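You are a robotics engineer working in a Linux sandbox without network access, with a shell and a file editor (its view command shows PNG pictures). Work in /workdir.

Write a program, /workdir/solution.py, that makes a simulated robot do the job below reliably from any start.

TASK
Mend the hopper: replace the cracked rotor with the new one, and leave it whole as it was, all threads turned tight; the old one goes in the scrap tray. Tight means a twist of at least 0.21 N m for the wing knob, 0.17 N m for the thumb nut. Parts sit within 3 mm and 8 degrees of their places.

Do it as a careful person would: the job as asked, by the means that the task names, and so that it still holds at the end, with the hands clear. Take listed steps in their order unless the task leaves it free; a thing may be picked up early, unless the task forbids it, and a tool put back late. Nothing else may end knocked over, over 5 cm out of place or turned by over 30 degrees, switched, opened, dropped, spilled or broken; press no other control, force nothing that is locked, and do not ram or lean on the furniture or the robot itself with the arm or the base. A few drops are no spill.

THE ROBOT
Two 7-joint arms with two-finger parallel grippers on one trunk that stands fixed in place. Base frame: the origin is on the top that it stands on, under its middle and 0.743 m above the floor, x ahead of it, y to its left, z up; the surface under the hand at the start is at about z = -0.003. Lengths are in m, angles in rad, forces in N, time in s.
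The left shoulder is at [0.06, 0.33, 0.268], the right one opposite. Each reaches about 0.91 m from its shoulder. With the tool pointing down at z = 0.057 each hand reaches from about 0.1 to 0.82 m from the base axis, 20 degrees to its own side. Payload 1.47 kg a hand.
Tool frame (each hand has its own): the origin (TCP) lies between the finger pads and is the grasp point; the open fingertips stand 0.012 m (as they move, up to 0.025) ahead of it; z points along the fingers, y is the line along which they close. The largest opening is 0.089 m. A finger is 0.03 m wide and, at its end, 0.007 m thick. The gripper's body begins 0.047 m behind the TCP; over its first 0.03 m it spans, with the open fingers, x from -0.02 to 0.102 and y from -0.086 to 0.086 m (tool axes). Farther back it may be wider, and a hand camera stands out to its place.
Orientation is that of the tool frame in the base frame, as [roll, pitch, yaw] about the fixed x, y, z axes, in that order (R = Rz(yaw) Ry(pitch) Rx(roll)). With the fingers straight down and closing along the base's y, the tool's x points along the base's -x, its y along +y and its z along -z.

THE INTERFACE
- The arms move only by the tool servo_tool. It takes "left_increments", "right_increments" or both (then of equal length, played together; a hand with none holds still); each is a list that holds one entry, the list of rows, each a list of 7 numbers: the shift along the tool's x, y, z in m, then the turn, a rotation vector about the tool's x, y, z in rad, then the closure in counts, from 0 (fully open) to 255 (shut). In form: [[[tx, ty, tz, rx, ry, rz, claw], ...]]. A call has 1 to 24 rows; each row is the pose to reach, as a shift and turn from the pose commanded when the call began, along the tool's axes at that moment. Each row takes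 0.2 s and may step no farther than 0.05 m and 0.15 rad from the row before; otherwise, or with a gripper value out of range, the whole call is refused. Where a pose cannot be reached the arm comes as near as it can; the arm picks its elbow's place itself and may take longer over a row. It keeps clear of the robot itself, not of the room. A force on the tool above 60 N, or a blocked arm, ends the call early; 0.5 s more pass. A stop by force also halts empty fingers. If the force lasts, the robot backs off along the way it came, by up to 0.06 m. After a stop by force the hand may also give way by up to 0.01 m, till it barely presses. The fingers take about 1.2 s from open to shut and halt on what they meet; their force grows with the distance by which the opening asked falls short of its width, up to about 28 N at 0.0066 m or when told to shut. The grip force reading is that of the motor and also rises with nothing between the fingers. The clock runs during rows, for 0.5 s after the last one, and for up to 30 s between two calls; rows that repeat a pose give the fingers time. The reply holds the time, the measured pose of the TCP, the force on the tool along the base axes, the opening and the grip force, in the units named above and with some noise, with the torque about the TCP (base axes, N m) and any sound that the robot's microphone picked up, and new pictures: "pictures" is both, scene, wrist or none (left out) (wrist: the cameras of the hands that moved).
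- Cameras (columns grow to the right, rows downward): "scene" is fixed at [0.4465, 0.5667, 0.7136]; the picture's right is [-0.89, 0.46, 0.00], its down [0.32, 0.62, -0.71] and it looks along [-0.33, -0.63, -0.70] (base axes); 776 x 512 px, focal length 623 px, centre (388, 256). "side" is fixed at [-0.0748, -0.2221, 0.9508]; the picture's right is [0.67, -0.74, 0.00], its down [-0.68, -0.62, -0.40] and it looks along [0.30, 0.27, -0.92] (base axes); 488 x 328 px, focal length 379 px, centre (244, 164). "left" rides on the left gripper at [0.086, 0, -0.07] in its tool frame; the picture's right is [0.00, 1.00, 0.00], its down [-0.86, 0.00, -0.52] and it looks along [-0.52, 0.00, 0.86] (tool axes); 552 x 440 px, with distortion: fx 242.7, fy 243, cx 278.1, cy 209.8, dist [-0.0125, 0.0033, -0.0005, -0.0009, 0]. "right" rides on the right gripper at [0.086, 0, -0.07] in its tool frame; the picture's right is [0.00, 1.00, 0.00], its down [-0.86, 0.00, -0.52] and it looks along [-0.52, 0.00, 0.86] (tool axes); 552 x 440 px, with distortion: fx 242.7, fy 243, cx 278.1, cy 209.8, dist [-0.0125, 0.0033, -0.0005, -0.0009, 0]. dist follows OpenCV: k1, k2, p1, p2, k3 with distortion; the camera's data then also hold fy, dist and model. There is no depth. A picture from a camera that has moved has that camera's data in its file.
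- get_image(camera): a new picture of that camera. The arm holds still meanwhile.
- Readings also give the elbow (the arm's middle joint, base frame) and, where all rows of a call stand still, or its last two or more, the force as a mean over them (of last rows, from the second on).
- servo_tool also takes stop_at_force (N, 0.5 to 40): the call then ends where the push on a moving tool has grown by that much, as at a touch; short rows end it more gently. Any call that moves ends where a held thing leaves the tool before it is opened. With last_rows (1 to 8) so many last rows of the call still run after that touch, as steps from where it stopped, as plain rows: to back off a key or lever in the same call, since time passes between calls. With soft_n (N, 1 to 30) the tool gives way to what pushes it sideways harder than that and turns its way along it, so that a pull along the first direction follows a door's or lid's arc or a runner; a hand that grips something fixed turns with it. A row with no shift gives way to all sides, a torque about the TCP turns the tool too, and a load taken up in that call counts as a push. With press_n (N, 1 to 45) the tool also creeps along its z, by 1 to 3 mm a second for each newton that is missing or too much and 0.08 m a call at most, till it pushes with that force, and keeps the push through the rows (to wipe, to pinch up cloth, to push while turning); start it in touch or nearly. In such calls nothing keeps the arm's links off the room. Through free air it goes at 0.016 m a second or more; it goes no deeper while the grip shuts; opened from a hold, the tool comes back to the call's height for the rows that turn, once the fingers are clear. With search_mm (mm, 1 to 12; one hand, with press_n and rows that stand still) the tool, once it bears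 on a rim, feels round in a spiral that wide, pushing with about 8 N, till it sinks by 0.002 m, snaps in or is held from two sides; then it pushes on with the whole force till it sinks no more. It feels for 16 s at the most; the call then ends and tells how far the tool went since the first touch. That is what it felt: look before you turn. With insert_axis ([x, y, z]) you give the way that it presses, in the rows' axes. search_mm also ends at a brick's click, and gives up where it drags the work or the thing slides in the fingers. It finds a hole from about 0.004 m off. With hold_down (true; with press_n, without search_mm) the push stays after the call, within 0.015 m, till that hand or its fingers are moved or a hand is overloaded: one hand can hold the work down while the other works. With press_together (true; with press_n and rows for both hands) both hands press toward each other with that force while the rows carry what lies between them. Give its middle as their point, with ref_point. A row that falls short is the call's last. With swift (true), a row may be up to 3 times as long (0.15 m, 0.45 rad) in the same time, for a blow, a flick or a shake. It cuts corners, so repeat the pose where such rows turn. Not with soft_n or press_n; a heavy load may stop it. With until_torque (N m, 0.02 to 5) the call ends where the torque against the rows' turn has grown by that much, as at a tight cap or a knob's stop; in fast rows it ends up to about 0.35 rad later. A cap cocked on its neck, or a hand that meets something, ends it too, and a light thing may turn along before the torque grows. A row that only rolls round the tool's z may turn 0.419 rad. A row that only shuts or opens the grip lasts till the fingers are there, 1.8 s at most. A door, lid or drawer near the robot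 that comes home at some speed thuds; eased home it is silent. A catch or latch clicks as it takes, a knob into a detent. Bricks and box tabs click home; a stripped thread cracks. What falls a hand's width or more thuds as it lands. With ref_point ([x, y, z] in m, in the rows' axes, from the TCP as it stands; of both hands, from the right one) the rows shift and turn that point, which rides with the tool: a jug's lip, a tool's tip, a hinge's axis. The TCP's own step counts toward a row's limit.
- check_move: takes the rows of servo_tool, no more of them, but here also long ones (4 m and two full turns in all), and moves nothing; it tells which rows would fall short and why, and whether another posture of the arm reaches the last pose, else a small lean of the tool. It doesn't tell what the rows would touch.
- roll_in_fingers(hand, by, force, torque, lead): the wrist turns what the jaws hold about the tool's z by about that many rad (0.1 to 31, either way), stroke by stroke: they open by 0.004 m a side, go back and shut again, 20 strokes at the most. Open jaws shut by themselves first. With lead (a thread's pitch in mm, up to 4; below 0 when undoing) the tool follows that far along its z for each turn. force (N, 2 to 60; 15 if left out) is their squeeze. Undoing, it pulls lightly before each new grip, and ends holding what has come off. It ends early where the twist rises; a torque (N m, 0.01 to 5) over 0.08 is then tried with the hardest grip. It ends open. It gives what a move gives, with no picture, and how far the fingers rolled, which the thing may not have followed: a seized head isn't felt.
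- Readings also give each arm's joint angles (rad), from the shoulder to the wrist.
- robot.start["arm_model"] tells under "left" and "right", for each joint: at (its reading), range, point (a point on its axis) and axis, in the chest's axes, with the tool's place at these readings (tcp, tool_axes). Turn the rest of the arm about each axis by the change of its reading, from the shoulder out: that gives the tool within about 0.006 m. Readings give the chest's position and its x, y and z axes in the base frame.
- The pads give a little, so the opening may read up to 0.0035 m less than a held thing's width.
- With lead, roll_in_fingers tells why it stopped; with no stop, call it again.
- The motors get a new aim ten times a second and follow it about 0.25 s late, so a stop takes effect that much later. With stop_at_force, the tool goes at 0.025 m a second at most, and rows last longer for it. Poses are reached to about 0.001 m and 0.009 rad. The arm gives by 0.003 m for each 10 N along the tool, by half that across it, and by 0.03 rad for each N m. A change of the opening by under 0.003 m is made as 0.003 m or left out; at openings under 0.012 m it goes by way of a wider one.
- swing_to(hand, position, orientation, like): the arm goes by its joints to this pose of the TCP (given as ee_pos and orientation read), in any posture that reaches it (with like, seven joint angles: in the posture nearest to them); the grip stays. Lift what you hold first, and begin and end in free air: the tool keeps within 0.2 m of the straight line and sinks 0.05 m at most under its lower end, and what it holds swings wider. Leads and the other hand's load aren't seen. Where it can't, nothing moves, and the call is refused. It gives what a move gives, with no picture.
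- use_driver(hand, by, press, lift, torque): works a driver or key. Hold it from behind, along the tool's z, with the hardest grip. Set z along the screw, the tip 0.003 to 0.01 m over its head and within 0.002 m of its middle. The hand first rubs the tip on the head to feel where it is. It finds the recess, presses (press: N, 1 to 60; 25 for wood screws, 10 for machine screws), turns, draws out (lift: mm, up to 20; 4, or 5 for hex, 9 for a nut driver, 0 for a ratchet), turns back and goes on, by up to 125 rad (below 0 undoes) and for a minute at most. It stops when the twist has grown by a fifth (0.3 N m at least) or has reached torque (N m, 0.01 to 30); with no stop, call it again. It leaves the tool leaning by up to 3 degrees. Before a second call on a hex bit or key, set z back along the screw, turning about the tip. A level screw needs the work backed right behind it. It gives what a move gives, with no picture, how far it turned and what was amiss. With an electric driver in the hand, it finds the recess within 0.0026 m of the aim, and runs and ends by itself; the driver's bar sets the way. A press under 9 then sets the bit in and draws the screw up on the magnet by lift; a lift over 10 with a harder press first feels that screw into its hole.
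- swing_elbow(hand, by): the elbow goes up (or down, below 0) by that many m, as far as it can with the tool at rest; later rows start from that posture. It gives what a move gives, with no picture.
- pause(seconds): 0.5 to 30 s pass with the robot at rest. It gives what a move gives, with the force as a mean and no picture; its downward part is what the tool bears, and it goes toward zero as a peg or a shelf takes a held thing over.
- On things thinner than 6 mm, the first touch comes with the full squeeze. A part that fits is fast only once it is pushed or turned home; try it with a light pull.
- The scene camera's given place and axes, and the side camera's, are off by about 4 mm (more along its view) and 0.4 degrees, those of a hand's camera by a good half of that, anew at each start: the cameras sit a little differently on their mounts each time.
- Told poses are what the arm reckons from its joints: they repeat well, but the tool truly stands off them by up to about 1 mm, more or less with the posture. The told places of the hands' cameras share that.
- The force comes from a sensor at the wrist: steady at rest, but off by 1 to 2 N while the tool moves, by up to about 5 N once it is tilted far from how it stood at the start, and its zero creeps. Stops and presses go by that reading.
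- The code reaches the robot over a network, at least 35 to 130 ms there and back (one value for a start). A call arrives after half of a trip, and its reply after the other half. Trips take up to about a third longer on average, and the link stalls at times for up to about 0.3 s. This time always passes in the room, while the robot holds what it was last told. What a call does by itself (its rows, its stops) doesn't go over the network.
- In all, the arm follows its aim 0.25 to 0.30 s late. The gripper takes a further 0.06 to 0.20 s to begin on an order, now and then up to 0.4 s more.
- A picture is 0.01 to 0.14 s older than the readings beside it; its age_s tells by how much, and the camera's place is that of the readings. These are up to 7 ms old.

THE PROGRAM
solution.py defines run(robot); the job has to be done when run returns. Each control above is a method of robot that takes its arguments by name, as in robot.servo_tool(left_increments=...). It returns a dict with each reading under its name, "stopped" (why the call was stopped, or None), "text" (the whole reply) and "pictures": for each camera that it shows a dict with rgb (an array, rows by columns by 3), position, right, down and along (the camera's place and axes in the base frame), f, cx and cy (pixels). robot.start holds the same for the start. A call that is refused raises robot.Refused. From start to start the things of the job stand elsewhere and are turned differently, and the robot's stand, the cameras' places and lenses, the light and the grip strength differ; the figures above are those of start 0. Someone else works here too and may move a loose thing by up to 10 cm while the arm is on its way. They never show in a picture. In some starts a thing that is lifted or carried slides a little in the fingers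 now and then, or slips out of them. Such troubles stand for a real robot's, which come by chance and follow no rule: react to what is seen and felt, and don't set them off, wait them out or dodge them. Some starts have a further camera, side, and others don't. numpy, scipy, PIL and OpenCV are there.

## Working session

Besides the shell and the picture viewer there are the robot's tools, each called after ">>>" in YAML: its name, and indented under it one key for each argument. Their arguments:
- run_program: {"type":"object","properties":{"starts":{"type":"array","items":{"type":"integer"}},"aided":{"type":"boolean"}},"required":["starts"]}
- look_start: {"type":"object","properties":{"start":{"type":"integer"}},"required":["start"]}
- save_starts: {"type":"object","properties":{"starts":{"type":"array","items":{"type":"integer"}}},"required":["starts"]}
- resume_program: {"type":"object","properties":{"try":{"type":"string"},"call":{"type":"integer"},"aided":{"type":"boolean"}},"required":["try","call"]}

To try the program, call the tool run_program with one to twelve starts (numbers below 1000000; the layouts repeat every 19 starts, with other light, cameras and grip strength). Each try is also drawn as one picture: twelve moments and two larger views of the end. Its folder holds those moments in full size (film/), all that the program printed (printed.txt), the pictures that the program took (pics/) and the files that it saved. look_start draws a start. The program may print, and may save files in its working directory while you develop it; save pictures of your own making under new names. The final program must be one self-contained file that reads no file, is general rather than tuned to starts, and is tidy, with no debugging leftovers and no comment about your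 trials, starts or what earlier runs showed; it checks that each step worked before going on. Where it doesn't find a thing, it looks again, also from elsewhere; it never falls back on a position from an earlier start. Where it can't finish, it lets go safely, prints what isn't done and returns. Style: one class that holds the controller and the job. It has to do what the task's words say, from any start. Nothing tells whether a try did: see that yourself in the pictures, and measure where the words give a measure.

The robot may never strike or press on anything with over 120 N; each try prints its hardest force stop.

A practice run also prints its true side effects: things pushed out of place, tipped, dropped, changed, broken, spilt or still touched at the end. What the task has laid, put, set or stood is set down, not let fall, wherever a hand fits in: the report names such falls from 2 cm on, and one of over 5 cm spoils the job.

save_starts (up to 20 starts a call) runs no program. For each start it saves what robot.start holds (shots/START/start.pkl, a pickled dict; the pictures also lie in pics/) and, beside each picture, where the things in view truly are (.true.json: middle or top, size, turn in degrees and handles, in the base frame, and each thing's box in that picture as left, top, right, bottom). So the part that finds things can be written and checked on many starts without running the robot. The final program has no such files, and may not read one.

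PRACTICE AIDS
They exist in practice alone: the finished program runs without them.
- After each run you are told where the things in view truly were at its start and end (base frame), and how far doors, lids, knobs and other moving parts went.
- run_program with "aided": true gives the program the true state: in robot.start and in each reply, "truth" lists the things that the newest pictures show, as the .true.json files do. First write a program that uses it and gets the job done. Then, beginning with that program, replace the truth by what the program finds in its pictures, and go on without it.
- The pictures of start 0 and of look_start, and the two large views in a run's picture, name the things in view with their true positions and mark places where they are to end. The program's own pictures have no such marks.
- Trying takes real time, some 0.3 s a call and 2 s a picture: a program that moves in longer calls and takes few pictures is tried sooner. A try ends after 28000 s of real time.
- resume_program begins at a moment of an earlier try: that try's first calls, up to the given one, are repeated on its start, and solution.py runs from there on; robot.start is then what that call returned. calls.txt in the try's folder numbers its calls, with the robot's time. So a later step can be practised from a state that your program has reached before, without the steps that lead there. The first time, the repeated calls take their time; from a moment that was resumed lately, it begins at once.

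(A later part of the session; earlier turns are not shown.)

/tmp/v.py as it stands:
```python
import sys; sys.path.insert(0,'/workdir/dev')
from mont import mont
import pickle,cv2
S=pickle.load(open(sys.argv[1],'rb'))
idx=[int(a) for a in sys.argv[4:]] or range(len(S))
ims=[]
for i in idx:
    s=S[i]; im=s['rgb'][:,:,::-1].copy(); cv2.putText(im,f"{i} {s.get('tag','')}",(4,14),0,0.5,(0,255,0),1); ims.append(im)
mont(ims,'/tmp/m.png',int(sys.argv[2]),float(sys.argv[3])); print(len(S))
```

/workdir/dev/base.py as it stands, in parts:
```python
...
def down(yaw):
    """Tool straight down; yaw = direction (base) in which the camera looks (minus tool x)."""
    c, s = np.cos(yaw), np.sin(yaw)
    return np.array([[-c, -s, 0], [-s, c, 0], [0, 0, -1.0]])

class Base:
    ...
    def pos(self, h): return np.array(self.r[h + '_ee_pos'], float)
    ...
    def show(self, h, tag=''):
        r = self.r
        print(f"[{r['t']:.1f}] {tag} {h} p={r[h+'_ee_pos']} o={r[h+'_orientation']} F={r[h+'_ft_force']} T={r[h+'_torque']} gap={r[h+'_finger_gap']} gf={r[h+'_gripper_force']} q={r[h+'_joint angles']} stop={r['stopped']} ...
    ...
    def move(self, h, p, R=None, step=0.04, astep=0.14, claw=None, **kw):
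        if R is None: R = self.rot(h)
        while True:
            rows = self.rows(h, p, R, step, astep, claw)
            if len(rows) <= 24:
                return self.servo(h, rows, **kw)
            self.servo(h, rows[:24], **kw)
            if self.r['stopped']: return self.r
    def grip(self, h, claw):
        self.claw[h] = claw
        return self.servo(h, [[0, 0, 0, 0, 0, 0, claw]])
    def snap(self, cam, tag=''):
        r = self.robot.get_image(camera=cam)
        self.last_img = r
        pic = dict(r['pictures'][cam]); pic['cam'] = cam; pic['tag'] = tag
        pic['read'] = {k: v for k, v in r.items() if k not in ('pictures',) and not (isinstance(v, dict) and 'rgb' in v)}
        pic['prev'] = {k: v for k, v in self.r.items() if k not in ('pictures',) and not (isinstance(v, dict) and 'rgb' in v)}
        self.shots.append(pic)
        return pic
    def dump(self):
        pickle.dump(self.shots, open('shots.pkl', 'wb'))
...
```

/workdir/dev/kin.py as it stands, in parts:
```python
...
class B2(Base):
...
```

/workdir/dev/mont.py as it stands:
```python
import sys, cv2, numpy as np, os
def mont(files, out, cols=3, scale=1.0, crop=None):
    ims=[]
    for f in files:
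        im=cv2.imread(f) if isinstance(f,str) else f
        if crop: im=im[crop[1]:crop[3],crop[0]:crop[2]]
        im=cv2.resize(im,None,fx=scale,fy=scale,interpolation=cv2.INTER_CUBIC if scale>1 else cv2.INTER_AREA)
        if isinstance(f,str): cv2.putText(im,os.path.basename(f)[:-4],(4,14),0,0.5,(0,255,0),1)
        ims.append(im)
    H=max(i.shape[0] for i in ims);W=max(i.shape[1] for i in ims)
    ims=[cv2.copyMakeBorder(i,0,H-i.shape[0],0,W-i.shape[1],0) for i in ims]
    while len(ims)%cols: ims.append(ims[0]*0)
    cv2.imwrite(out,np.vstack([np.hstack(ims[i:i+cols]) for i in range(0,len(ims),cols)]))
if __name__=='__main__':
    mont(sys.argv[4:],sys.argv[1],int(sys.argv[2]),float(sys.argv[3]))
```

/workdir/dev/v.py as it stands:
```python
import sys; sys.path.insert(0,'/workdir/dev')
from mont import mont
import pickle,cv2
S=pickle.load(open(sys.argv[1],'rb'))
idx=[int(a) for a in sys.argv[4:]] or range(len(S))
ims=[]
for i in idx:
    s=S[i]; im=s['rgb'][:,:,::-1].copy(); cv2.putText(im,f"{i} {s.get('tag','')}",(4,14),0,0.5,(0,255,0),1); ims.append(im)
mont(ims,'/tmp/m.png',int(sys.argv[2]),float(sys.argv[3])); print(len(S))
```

View /tmp/m.png

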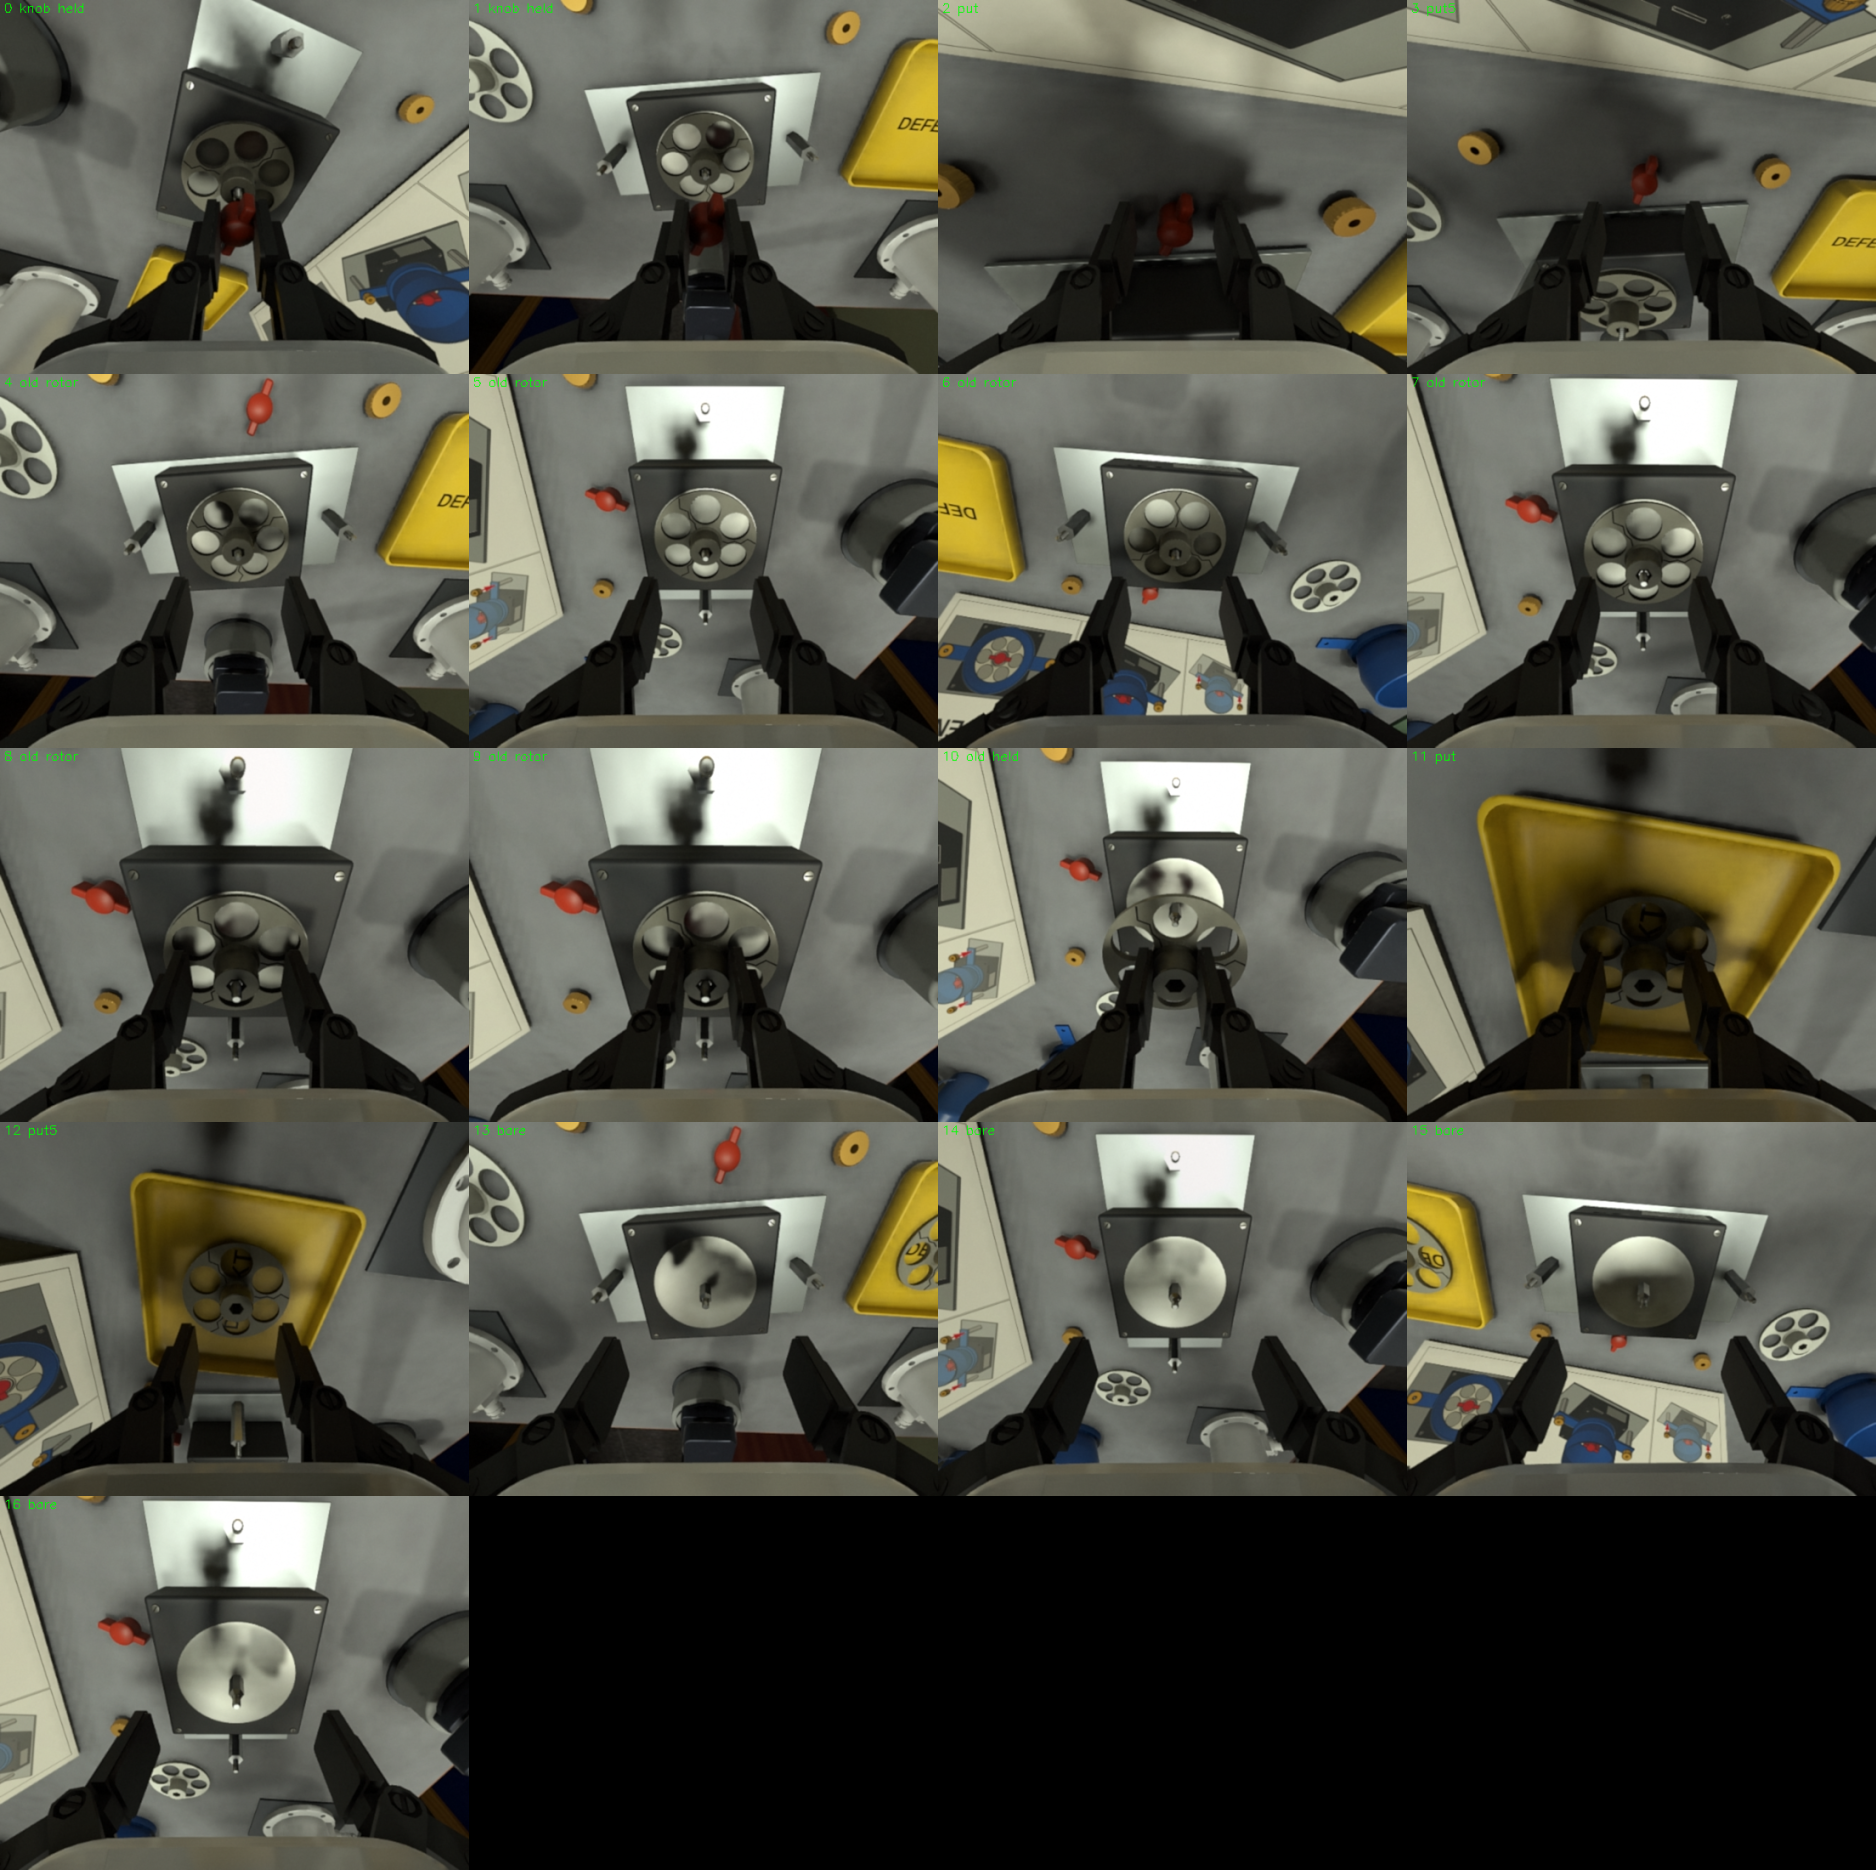

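```bash
cd /workdir; cat > /tmp/z.py <<'E'
import sys; sys.path.insert(0,'/workdir/dev')
from mont import mont
import pickle,cv2,numpy as np
S=pickle.load(open(sys.argv[1],'rb'))
x0,y0,x1,y1=map(int,sys.argv[4].split(','))
ims=[]
for i in map(int,sys.argv[5:]):
    im=S[i]['rgb'][y0:y1,x0:x1,::-1].copy(); im=(255*(im/255.)**0.6).astype(np.uint8); ims.append(im)
mont(ims,'/tmp/m.png',int(sys.argv[2]),float(sys.argv[3]))
E
cp /tmp/z.py dev/z.py; python dev/z.py runs/012_start0/shots.pkl 3 3.2 180,140,380,330 7 8 9 10 13 14 15 16 0
```

```text
(no output)
```

View /tmp/m.png

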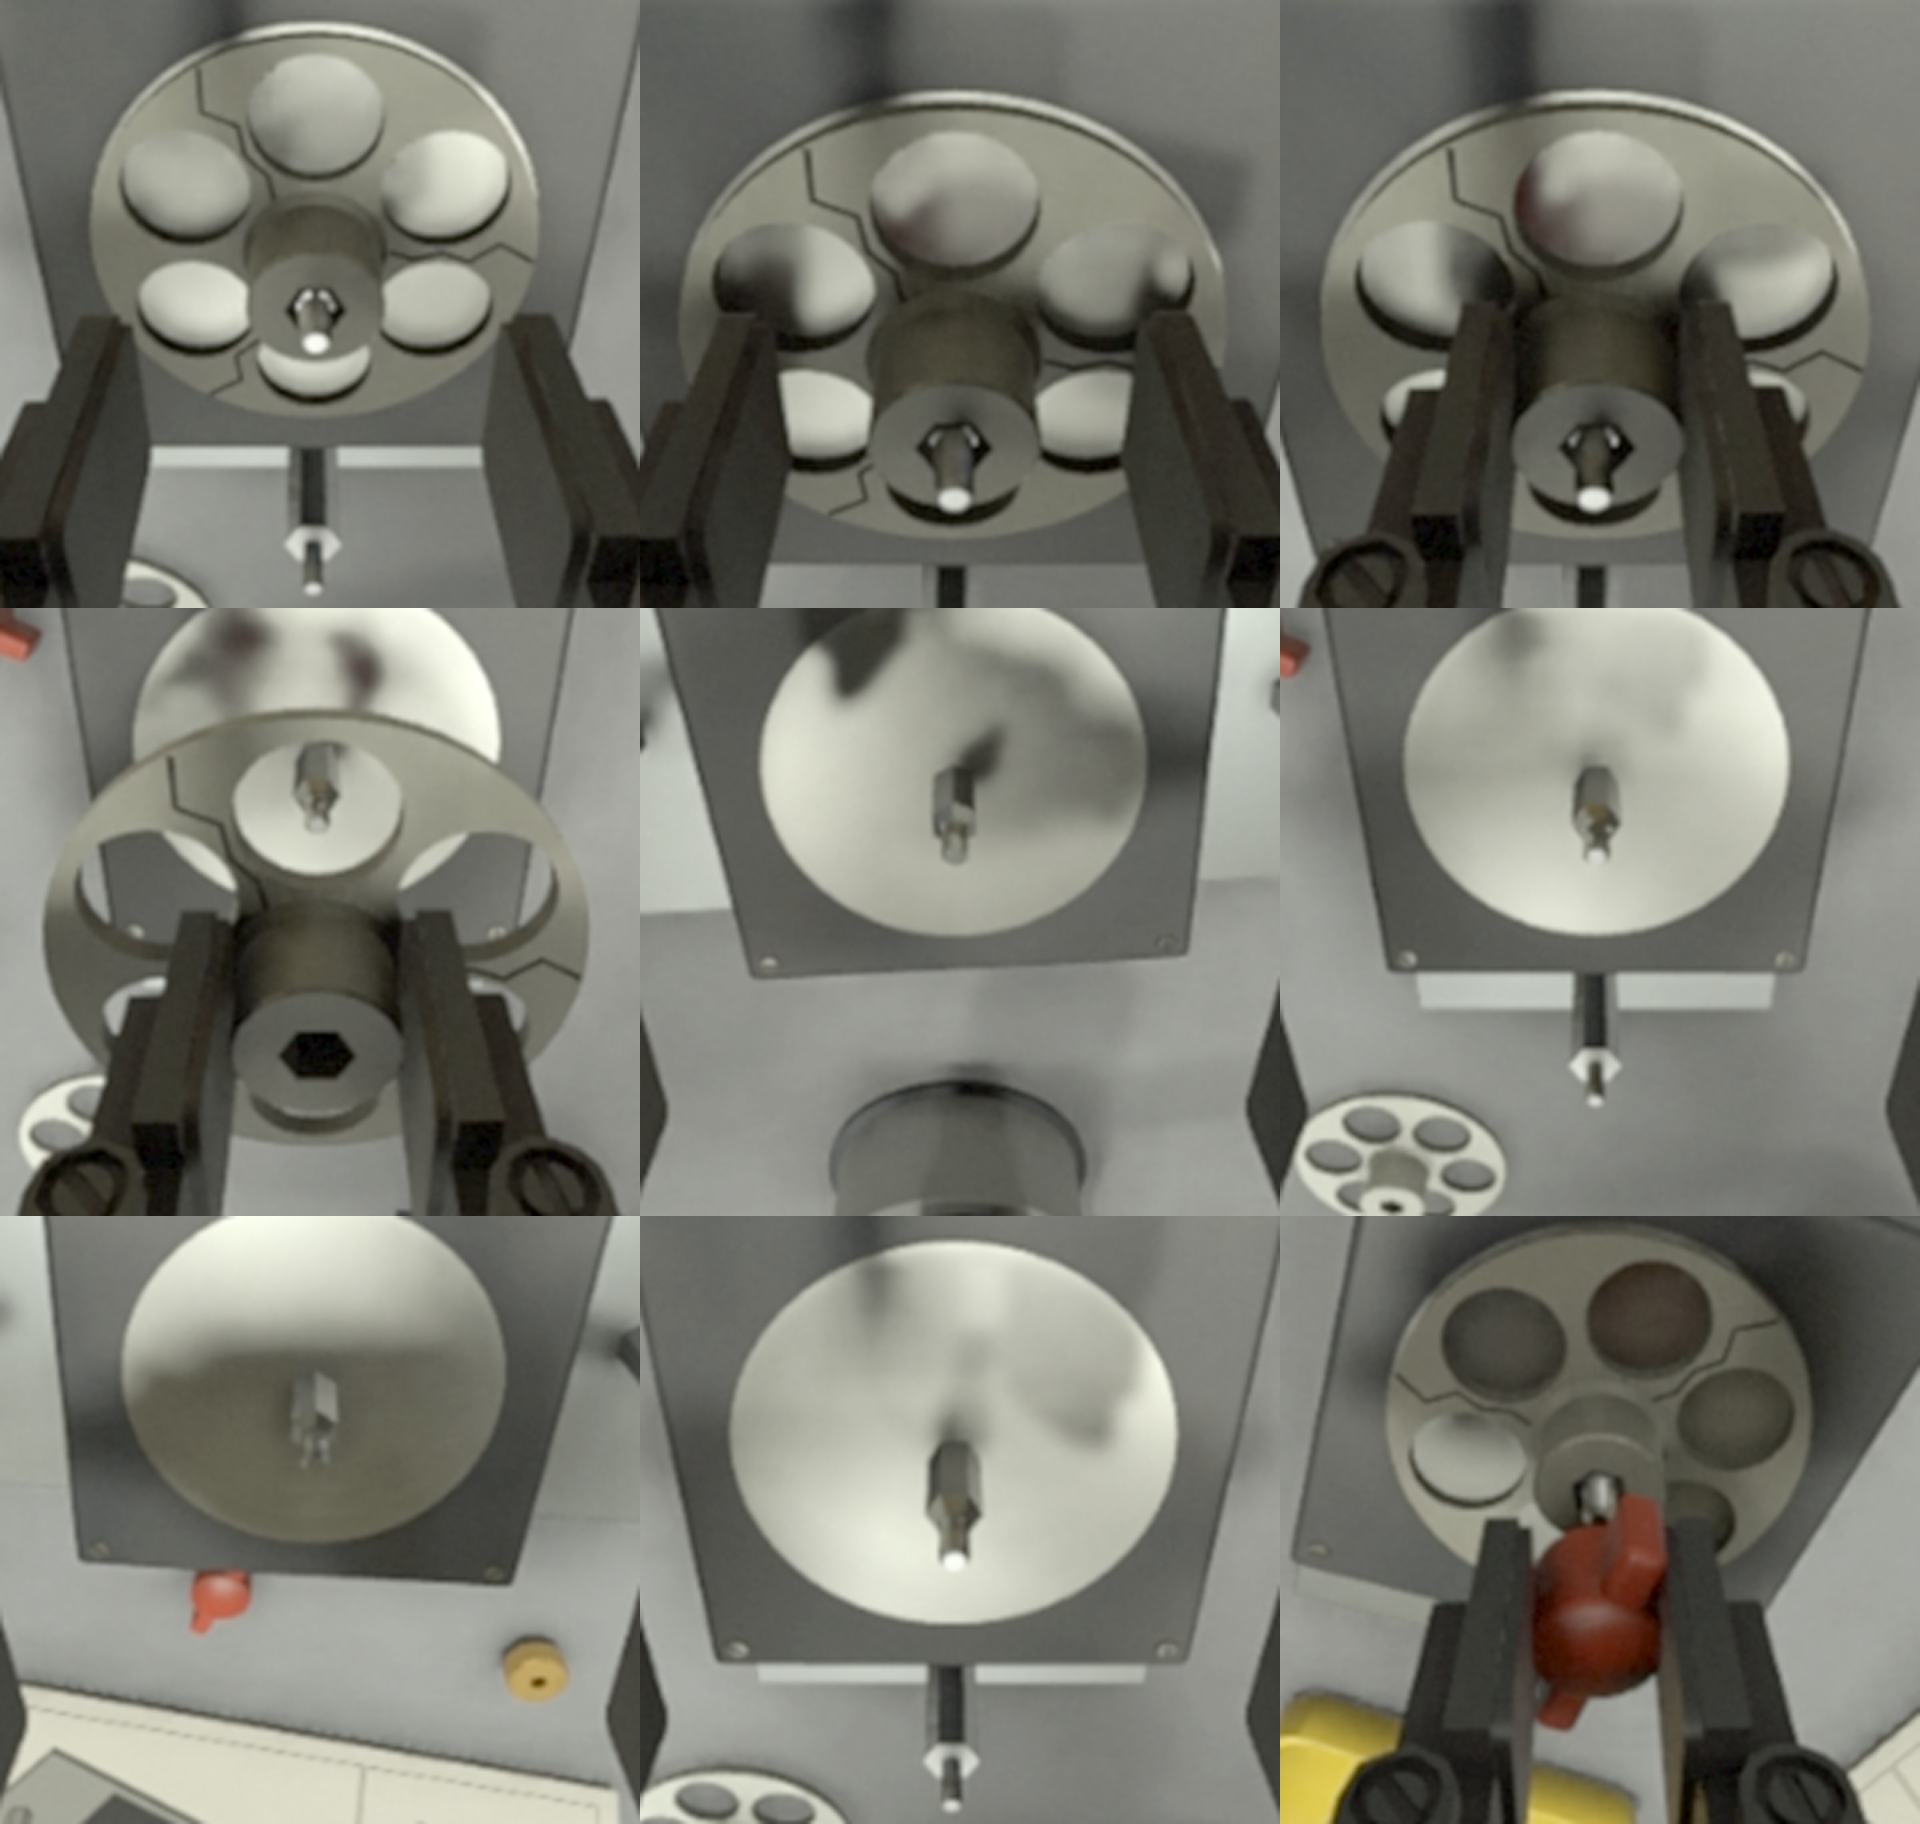

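```bash
cd /workdir; python dev/v.py runs/011_start0/shots.pkl 4 0.85; cp /tmp/m.png /tmp/m1.png; python dev/v.py runs/010_start0/shots.pkl 4 0.85
```

```text
11
16
```

View /tmp/m1.png

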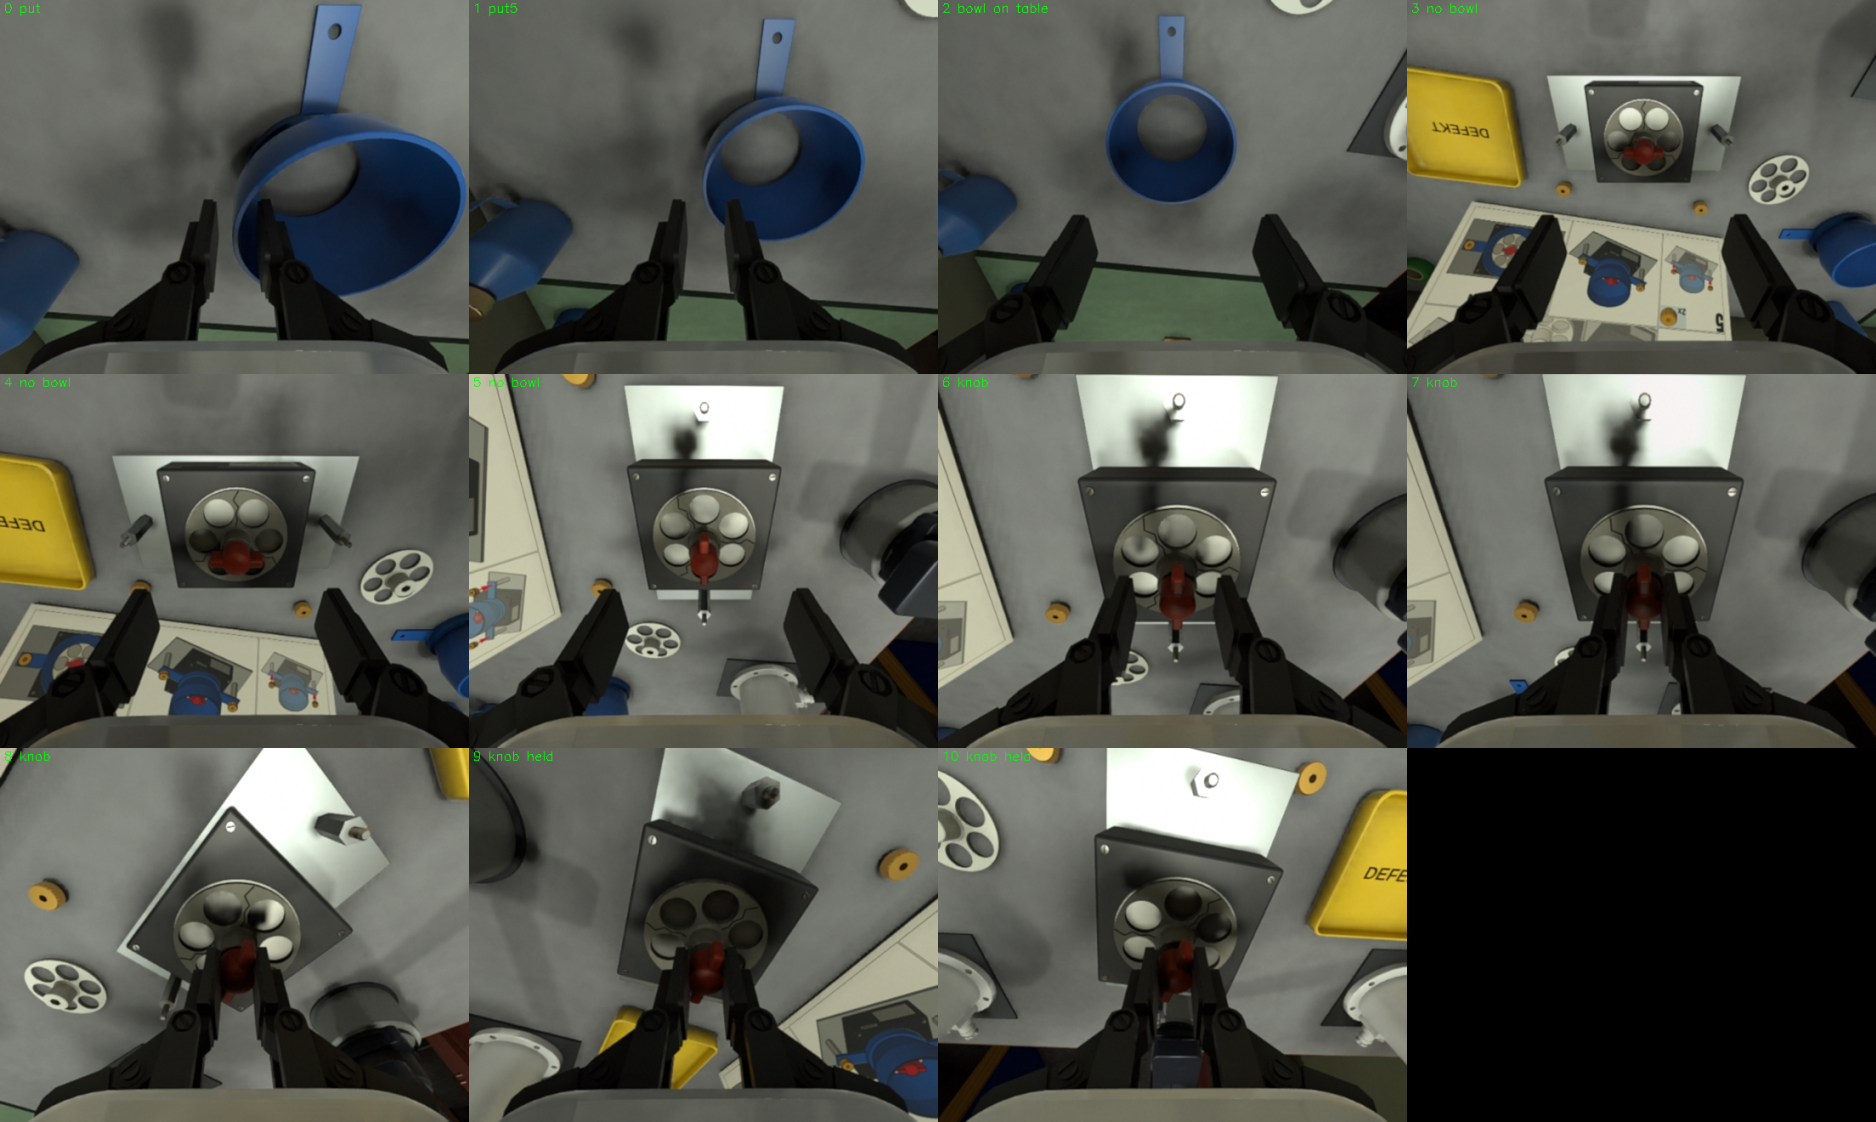

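View /tmp/m.png

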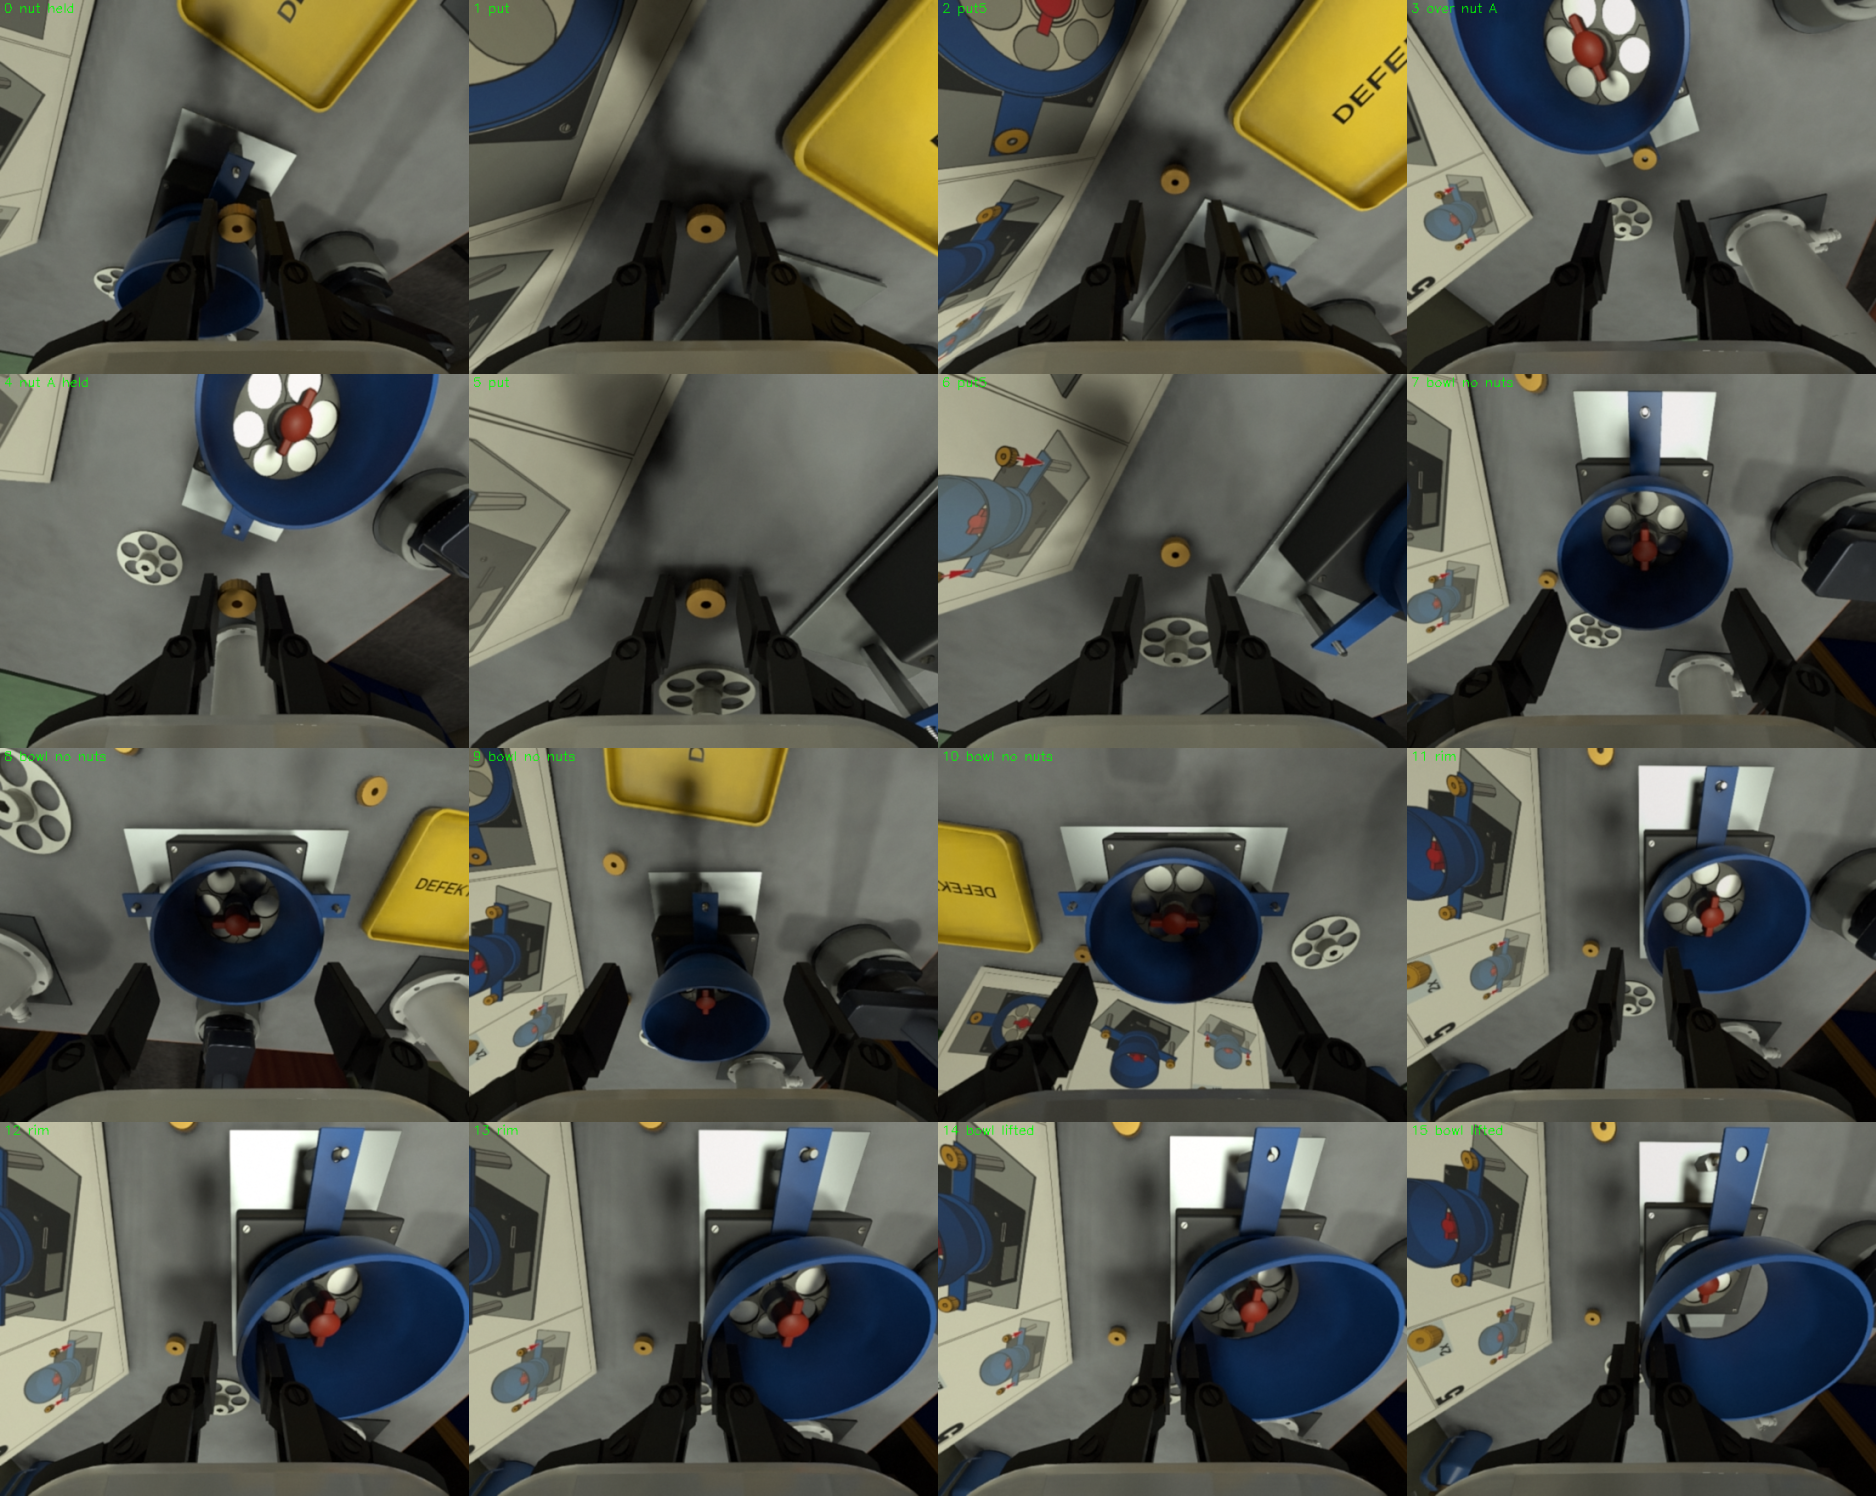

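```bash
cd /workdir; cat > dev/e12.py <<'E'
def run(robot):
    b = B2(robot); h = 'left'; b.claw[h] = 0
    def T(name, cam=h):
        L = [t for t in robot.get_image(camera=cam)['truth'] if t['name'] == name and 'centre' in t]
        return L[0] if L else None
    base = T('hopper base'); print(base)
    b.move(h, [0.24, 0.1, 0.18]); nr = T('new rotor'); print(nr)
    Y = np.radians(nr['yaw'] + 180)
    p = np.array(nr['centre'][:2])
    for y, z in ((Y + 1.5, 0.10), (Y - 1.5, 0.10), (Y, 0.10)):
        b.move(h, [*p, z], down(y), claw=100); b.snap(h, 'new rotor')
    b.move(h, [*p, 0.029], step=0.01, stop_at_force=4); b.show(h); b.snap(h, 'new rotor')
    b.grip(h, 255); b.show(h); b.snap(h, 'new rotor'); print(T('new rotor'))
    b.move(h, [*p, 0.15]); b.snap(h, 'new held'); nr = T('new rotor'); print(nr); b.show(h)
    Yb = np.radians(base['yaw'] + 180); c = np.array(base['centre'][:2])
    b.move(h, [*c, 0.15], down(Yb)); b.move(h, [*c, 0.113], down(Yb)); b.snap(h, 'new over'); nr = T('new rotor'); print(nr); b.show(h)
    off = np.array(nr['centre'][:2]) - b.pos(h)[:2]; print('off', off)
    for dx, dy, da in ((0, 0, 0), (1, 0, 0), (2, 0, 0), (3, 0, 0), (0, 1, 0), (0, 2, 0), (0, -2, 0), (0, 0, 5), (0, 0, 10), (0, 0, 15), (0, 0, 25), (0, 0, 0)):
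        q = c - off + [dx / 1000, dy / 1000]
        b.move(h, [*q, 0.113], down(Yb + np.radians(da))); b.move(h, [*q, 0.113], down(Yb + np.radians(da)))
        b.move(h, [*q, 0.07], down(Yb + np.radians(da)), step=0.002, stop_at_force=3); b.show(h, (dx, dy, da))
        t = T('new rotor'); print('     ', t['centre'], t['yaw'], t['tilt'], t['foot_top_z'], T('hopper base')['centre'])
    b.snap(h, 'new on'); b.grip(h, 100); b.move(h, [*c, 0.14]); b.snap(h, 'new on'); print(T('new rotor'))
    b.dump()
E
cat dev/base.py dev/kin.py dev/e12.py > solution.py
```

```text
(no output)
```

>>> resume_program:
  try: "012_start0"
  call: 334
  aided: true

```text
start 0: the program crashed; ended at 586 s after 3 calls; force stops 0; side effects: none; picture: runs/013_start0/film.png
truly, at the start (base frame, m): hopper base middle [0.211, 0.012, 0.038], turned -83.0 degrees; rotor middle [0.268, 0.227, 0.009], turned -66.0 degrees; hopper bowl middle [0.211, 0.012, 0.082], turned -83.0 degrees; wing knob middle [0.211, 0.012, 0.079], turned -83.0 degrees; thumb nut middle [0.2, 0.106, 0.057], turned -83.0 degrees; thumb nut middle [0.222, -0.083, 0.057], turned -83.0 degrees; cracked rotor middle [0.211, 0.012, 0.058], turned -83.0 degrees; scrap tray top [0.242, -0.232, 0.001], turned -91.0 degrees; leaflet middle [0.48, -0.043, 0.135], turned -94.0 degrees; scrap tray middle [0.242, -0.232, 0.009], turned -91.0 degrees
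truly, at the end (base frame, m): hopper base middle [0.21, 0.012, 0.038], turned -83.0 degrees; rotor middle [0.268, 0.227, 0.009], turned -66.0 degrees; hopper bowl middle [0.364, 0.393, 0.032], turned -83.0 degrees; wing knob middle [0.309, 0.0, 0.007], turned -18.0 degrees; thumb nut middle [0.331, 0.12, 0.004], turned 136.0 degrees; thumb nut middle [0.32, -0.099, 0.004], turned 147.0 degrees; cracked rotor middle [0.242, -0.232, 0.013], turned -83.0 degrees; scrap tray top [0.242, -0.232, 0.001], turned -91.0 degrees; leaflet middle [0.48, -0.043, 0.135], turned -94.0 degrees; scrap tray middle [0.242, -0.232, 0.009], turned -91.0 degrees
{'name': 'hopper base', 'centre': [0.21, 0.012, 0.038], 'size': [0.228, 0.127, 0.081], 'yaw': -83.0, 'tilt': 0, 'foot_top_z': [-0.003, 0.078]}
None
Traceback (most recent call last):
  File "solution.py", line 115, in run
    Y = np.radians(nr['yaw'] + 180)
                   ~~^^^^^^^
TypeError: 'NoneType' object is not subscriptable
```

```bash
cd /workdir; sed -i "s/T('new rotor')/T('rotor')/g" dev/e12.py; cat dev/base.py dev/kin.py dev/e12.py > solution.py
```

```text
(no output)
```

>>> resume_program:
  try: "012_start0"
  call: 334
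  aided: true

```text
start 0: the program ran to its end; ended at 675 s after 86 calls; force stops 0; side effects: none; picture: runs/014_start0/film.png
truly, at the start (base frame, m): hopper base middle [0.211, 0.012, 0.038], turned -83.0 degrees; rotor middle [0.268, 0.227, 0.009], turned -66.0 degrees; hopper bowl middle [0.211, 0.012, 0.082], turned -83.0 degrees; wing knob middle [0.211, 0.012, 0.079], turned -83.0 degrees; thumb nut middle [0.2, 0.106, 0.057], turned -83.0 degrees; thumb nut middle [0.222, -0.083, 0.057], turned -83.0 degrees; cracked rotor middle [0.211, 0.012, 0.058], turned -83.0 degrees; scrap tray top [0.242, -0.232, 0.001], turned -91.0 degrees; leaflet middle [0.48, -0.043, 0.135], turned -94.0 degrees; scrap tray middle [0.242, -0.232, 0.009], turned -91.0 degrees
truly, at the end (base frame, m): hopper base middle [0.21, 0.012, 0.038], turned -83.0 degrees; rotor middle [0.21, 0.012, 0.058], turned -83.0 degrees; hopper bowl middle [0.364, 0.393, 0.032], turned -83.0 degrees; wing knob middle [0.309, 0.0, 0.007], turned -18.0 degrees; thumb nut middle [0.331, 0.12, 0.004], turned 136.0 degrees; thumb nut middle [0.32, -0.099, 0.004], turned 147.0 degrees; cracked rotor middle [0.242, -0.232, 0.013], turned -83.0 degrees; scrap tray top [0.242, -0.232, 0.001], turned -91.0 degrees; leaflet middle [0.48, -0.043, 0.135], turned -94.0 degrees; scrap tray middle [0.242, -0.232, 0.009], turned -91.0 degrees
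stop=stopped in row 9 (left hand): the force on the tool changed by as much as was asked; the commanded pose now lies on the row's line, as far along as the tool got
      [0.21, 0.01, 0.079] -83.0 1 [0.067, 0.091] [0.21, 0.012, 0.038]
[650.7] (0, 0, 5) left p=[0.2103, 0.0128, 0.085] o=[3.141, 0.002, -1.358] F=[0.3, -0.7, 0.0] T=[0.15, -0.01, -0.01] gap=0.0269 gf=28.0 q=[1.11, -0.134, 0.019, 2.655, 0.005, 0.623, -0.232] stop=stopped in row 17 (left hand): the force on the tool changed by as much as was asked; the commanded pose now lies on the row's line, as far along as the tool got
      [0.21, 0.012, 0.064] -78.0 0 [0.052, 0.076] [0.21, 0.012, 0.038]
[655.4] (0, 0, 10) left p=[0.2102, 0.0129, 0.0976] o=[3.141, 0.0, -1.278] F=[0.2, -0.8, 0.2] T=[0.17, -0.02, 0.0] gap=0.0269 gf=27.7 q=[1.094, -0.169, 0.035, 2.646, 0.01, 0.667, -0.157] stop=stopped in row 10 (left hand): the force on the tool changed by as much as was asked; the commanded pose now lies on the row's line, as far along as the tool got
      [0.21, 0.012, 0.077] -73.0 0 [0.065, 0.089] [0.21, 0.012, 0.038]
[659.9] (0, 0, 15) left p=[0.2101, 0.0128, 0.0977] o=[-3.142, 0.002, -1.183] F=[-0.1, -0.6, 0.5] T=[0.16, -0.04, 0.0] gap=0.0269 gf=27.7 q=[1.079, -0.169, 0.051, 2.644, 0.014, 0.668, -0.065] stop=stopped in row 10 (left hand): the force on the tool changed by as much as was asked; the commanded pose now lies on the row's line, as far along as the tool got
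      [0.21, 0.012, 0.077] -68.0 1 [0.065, 0.089] [0.21, 0.012, 0.038]
[664.8] (0, 0, 25) left p=[0.21, 0.0127, 0.0977] o=[-3.14, 0.002, -1.009] F=[-0.2, -1.2, 0.7] T=[0.17, -0.03, 0.0] gap=0.0269 gf=28.0 q=[1.054, -0.169, 0.077, 2.644, 0.019, 0.668, 0.106] stop=stopped in row 10 (left hand): the force on the tool changed by as much as was asked; the commanded pose now lies on the row's line, as far along as the tool got
      [0.211, 0.012, 0.077] -58.0 1 [0.065, 0.089] [0.21, 0.012, 0.038]
[672.0] (0, 0, 0) left p=[0.21, 0.0133, 0.0787] o=[3.138, -0.005, -1.452] F=[-0.5, -0.7, 0.5] T=[0.1, -0.06, 0.0] gap=0.0269 gf=28.1 q=[1.086, -0.12, 0.044, 2.665, 0.017, 0.592, -0.339] stop=stopped in row 20 (left hand): the force on the tool changed by as much as was asked; the commanded pose now lies on the row's line, as far along as the tool got
      [0.21, 0.012, 0.058] -83.0 0 [0.047, 0.07] [0.21, 0.012, 0.038]
{'name': 'rotor', 'centre': [0.21, 0.012, 0.058], 'size': [0.088, 0.088, 0.023], 'yaw': -83.0, 'tilt': 0, 'foot_top_z': [0.047, 0.069]}
```

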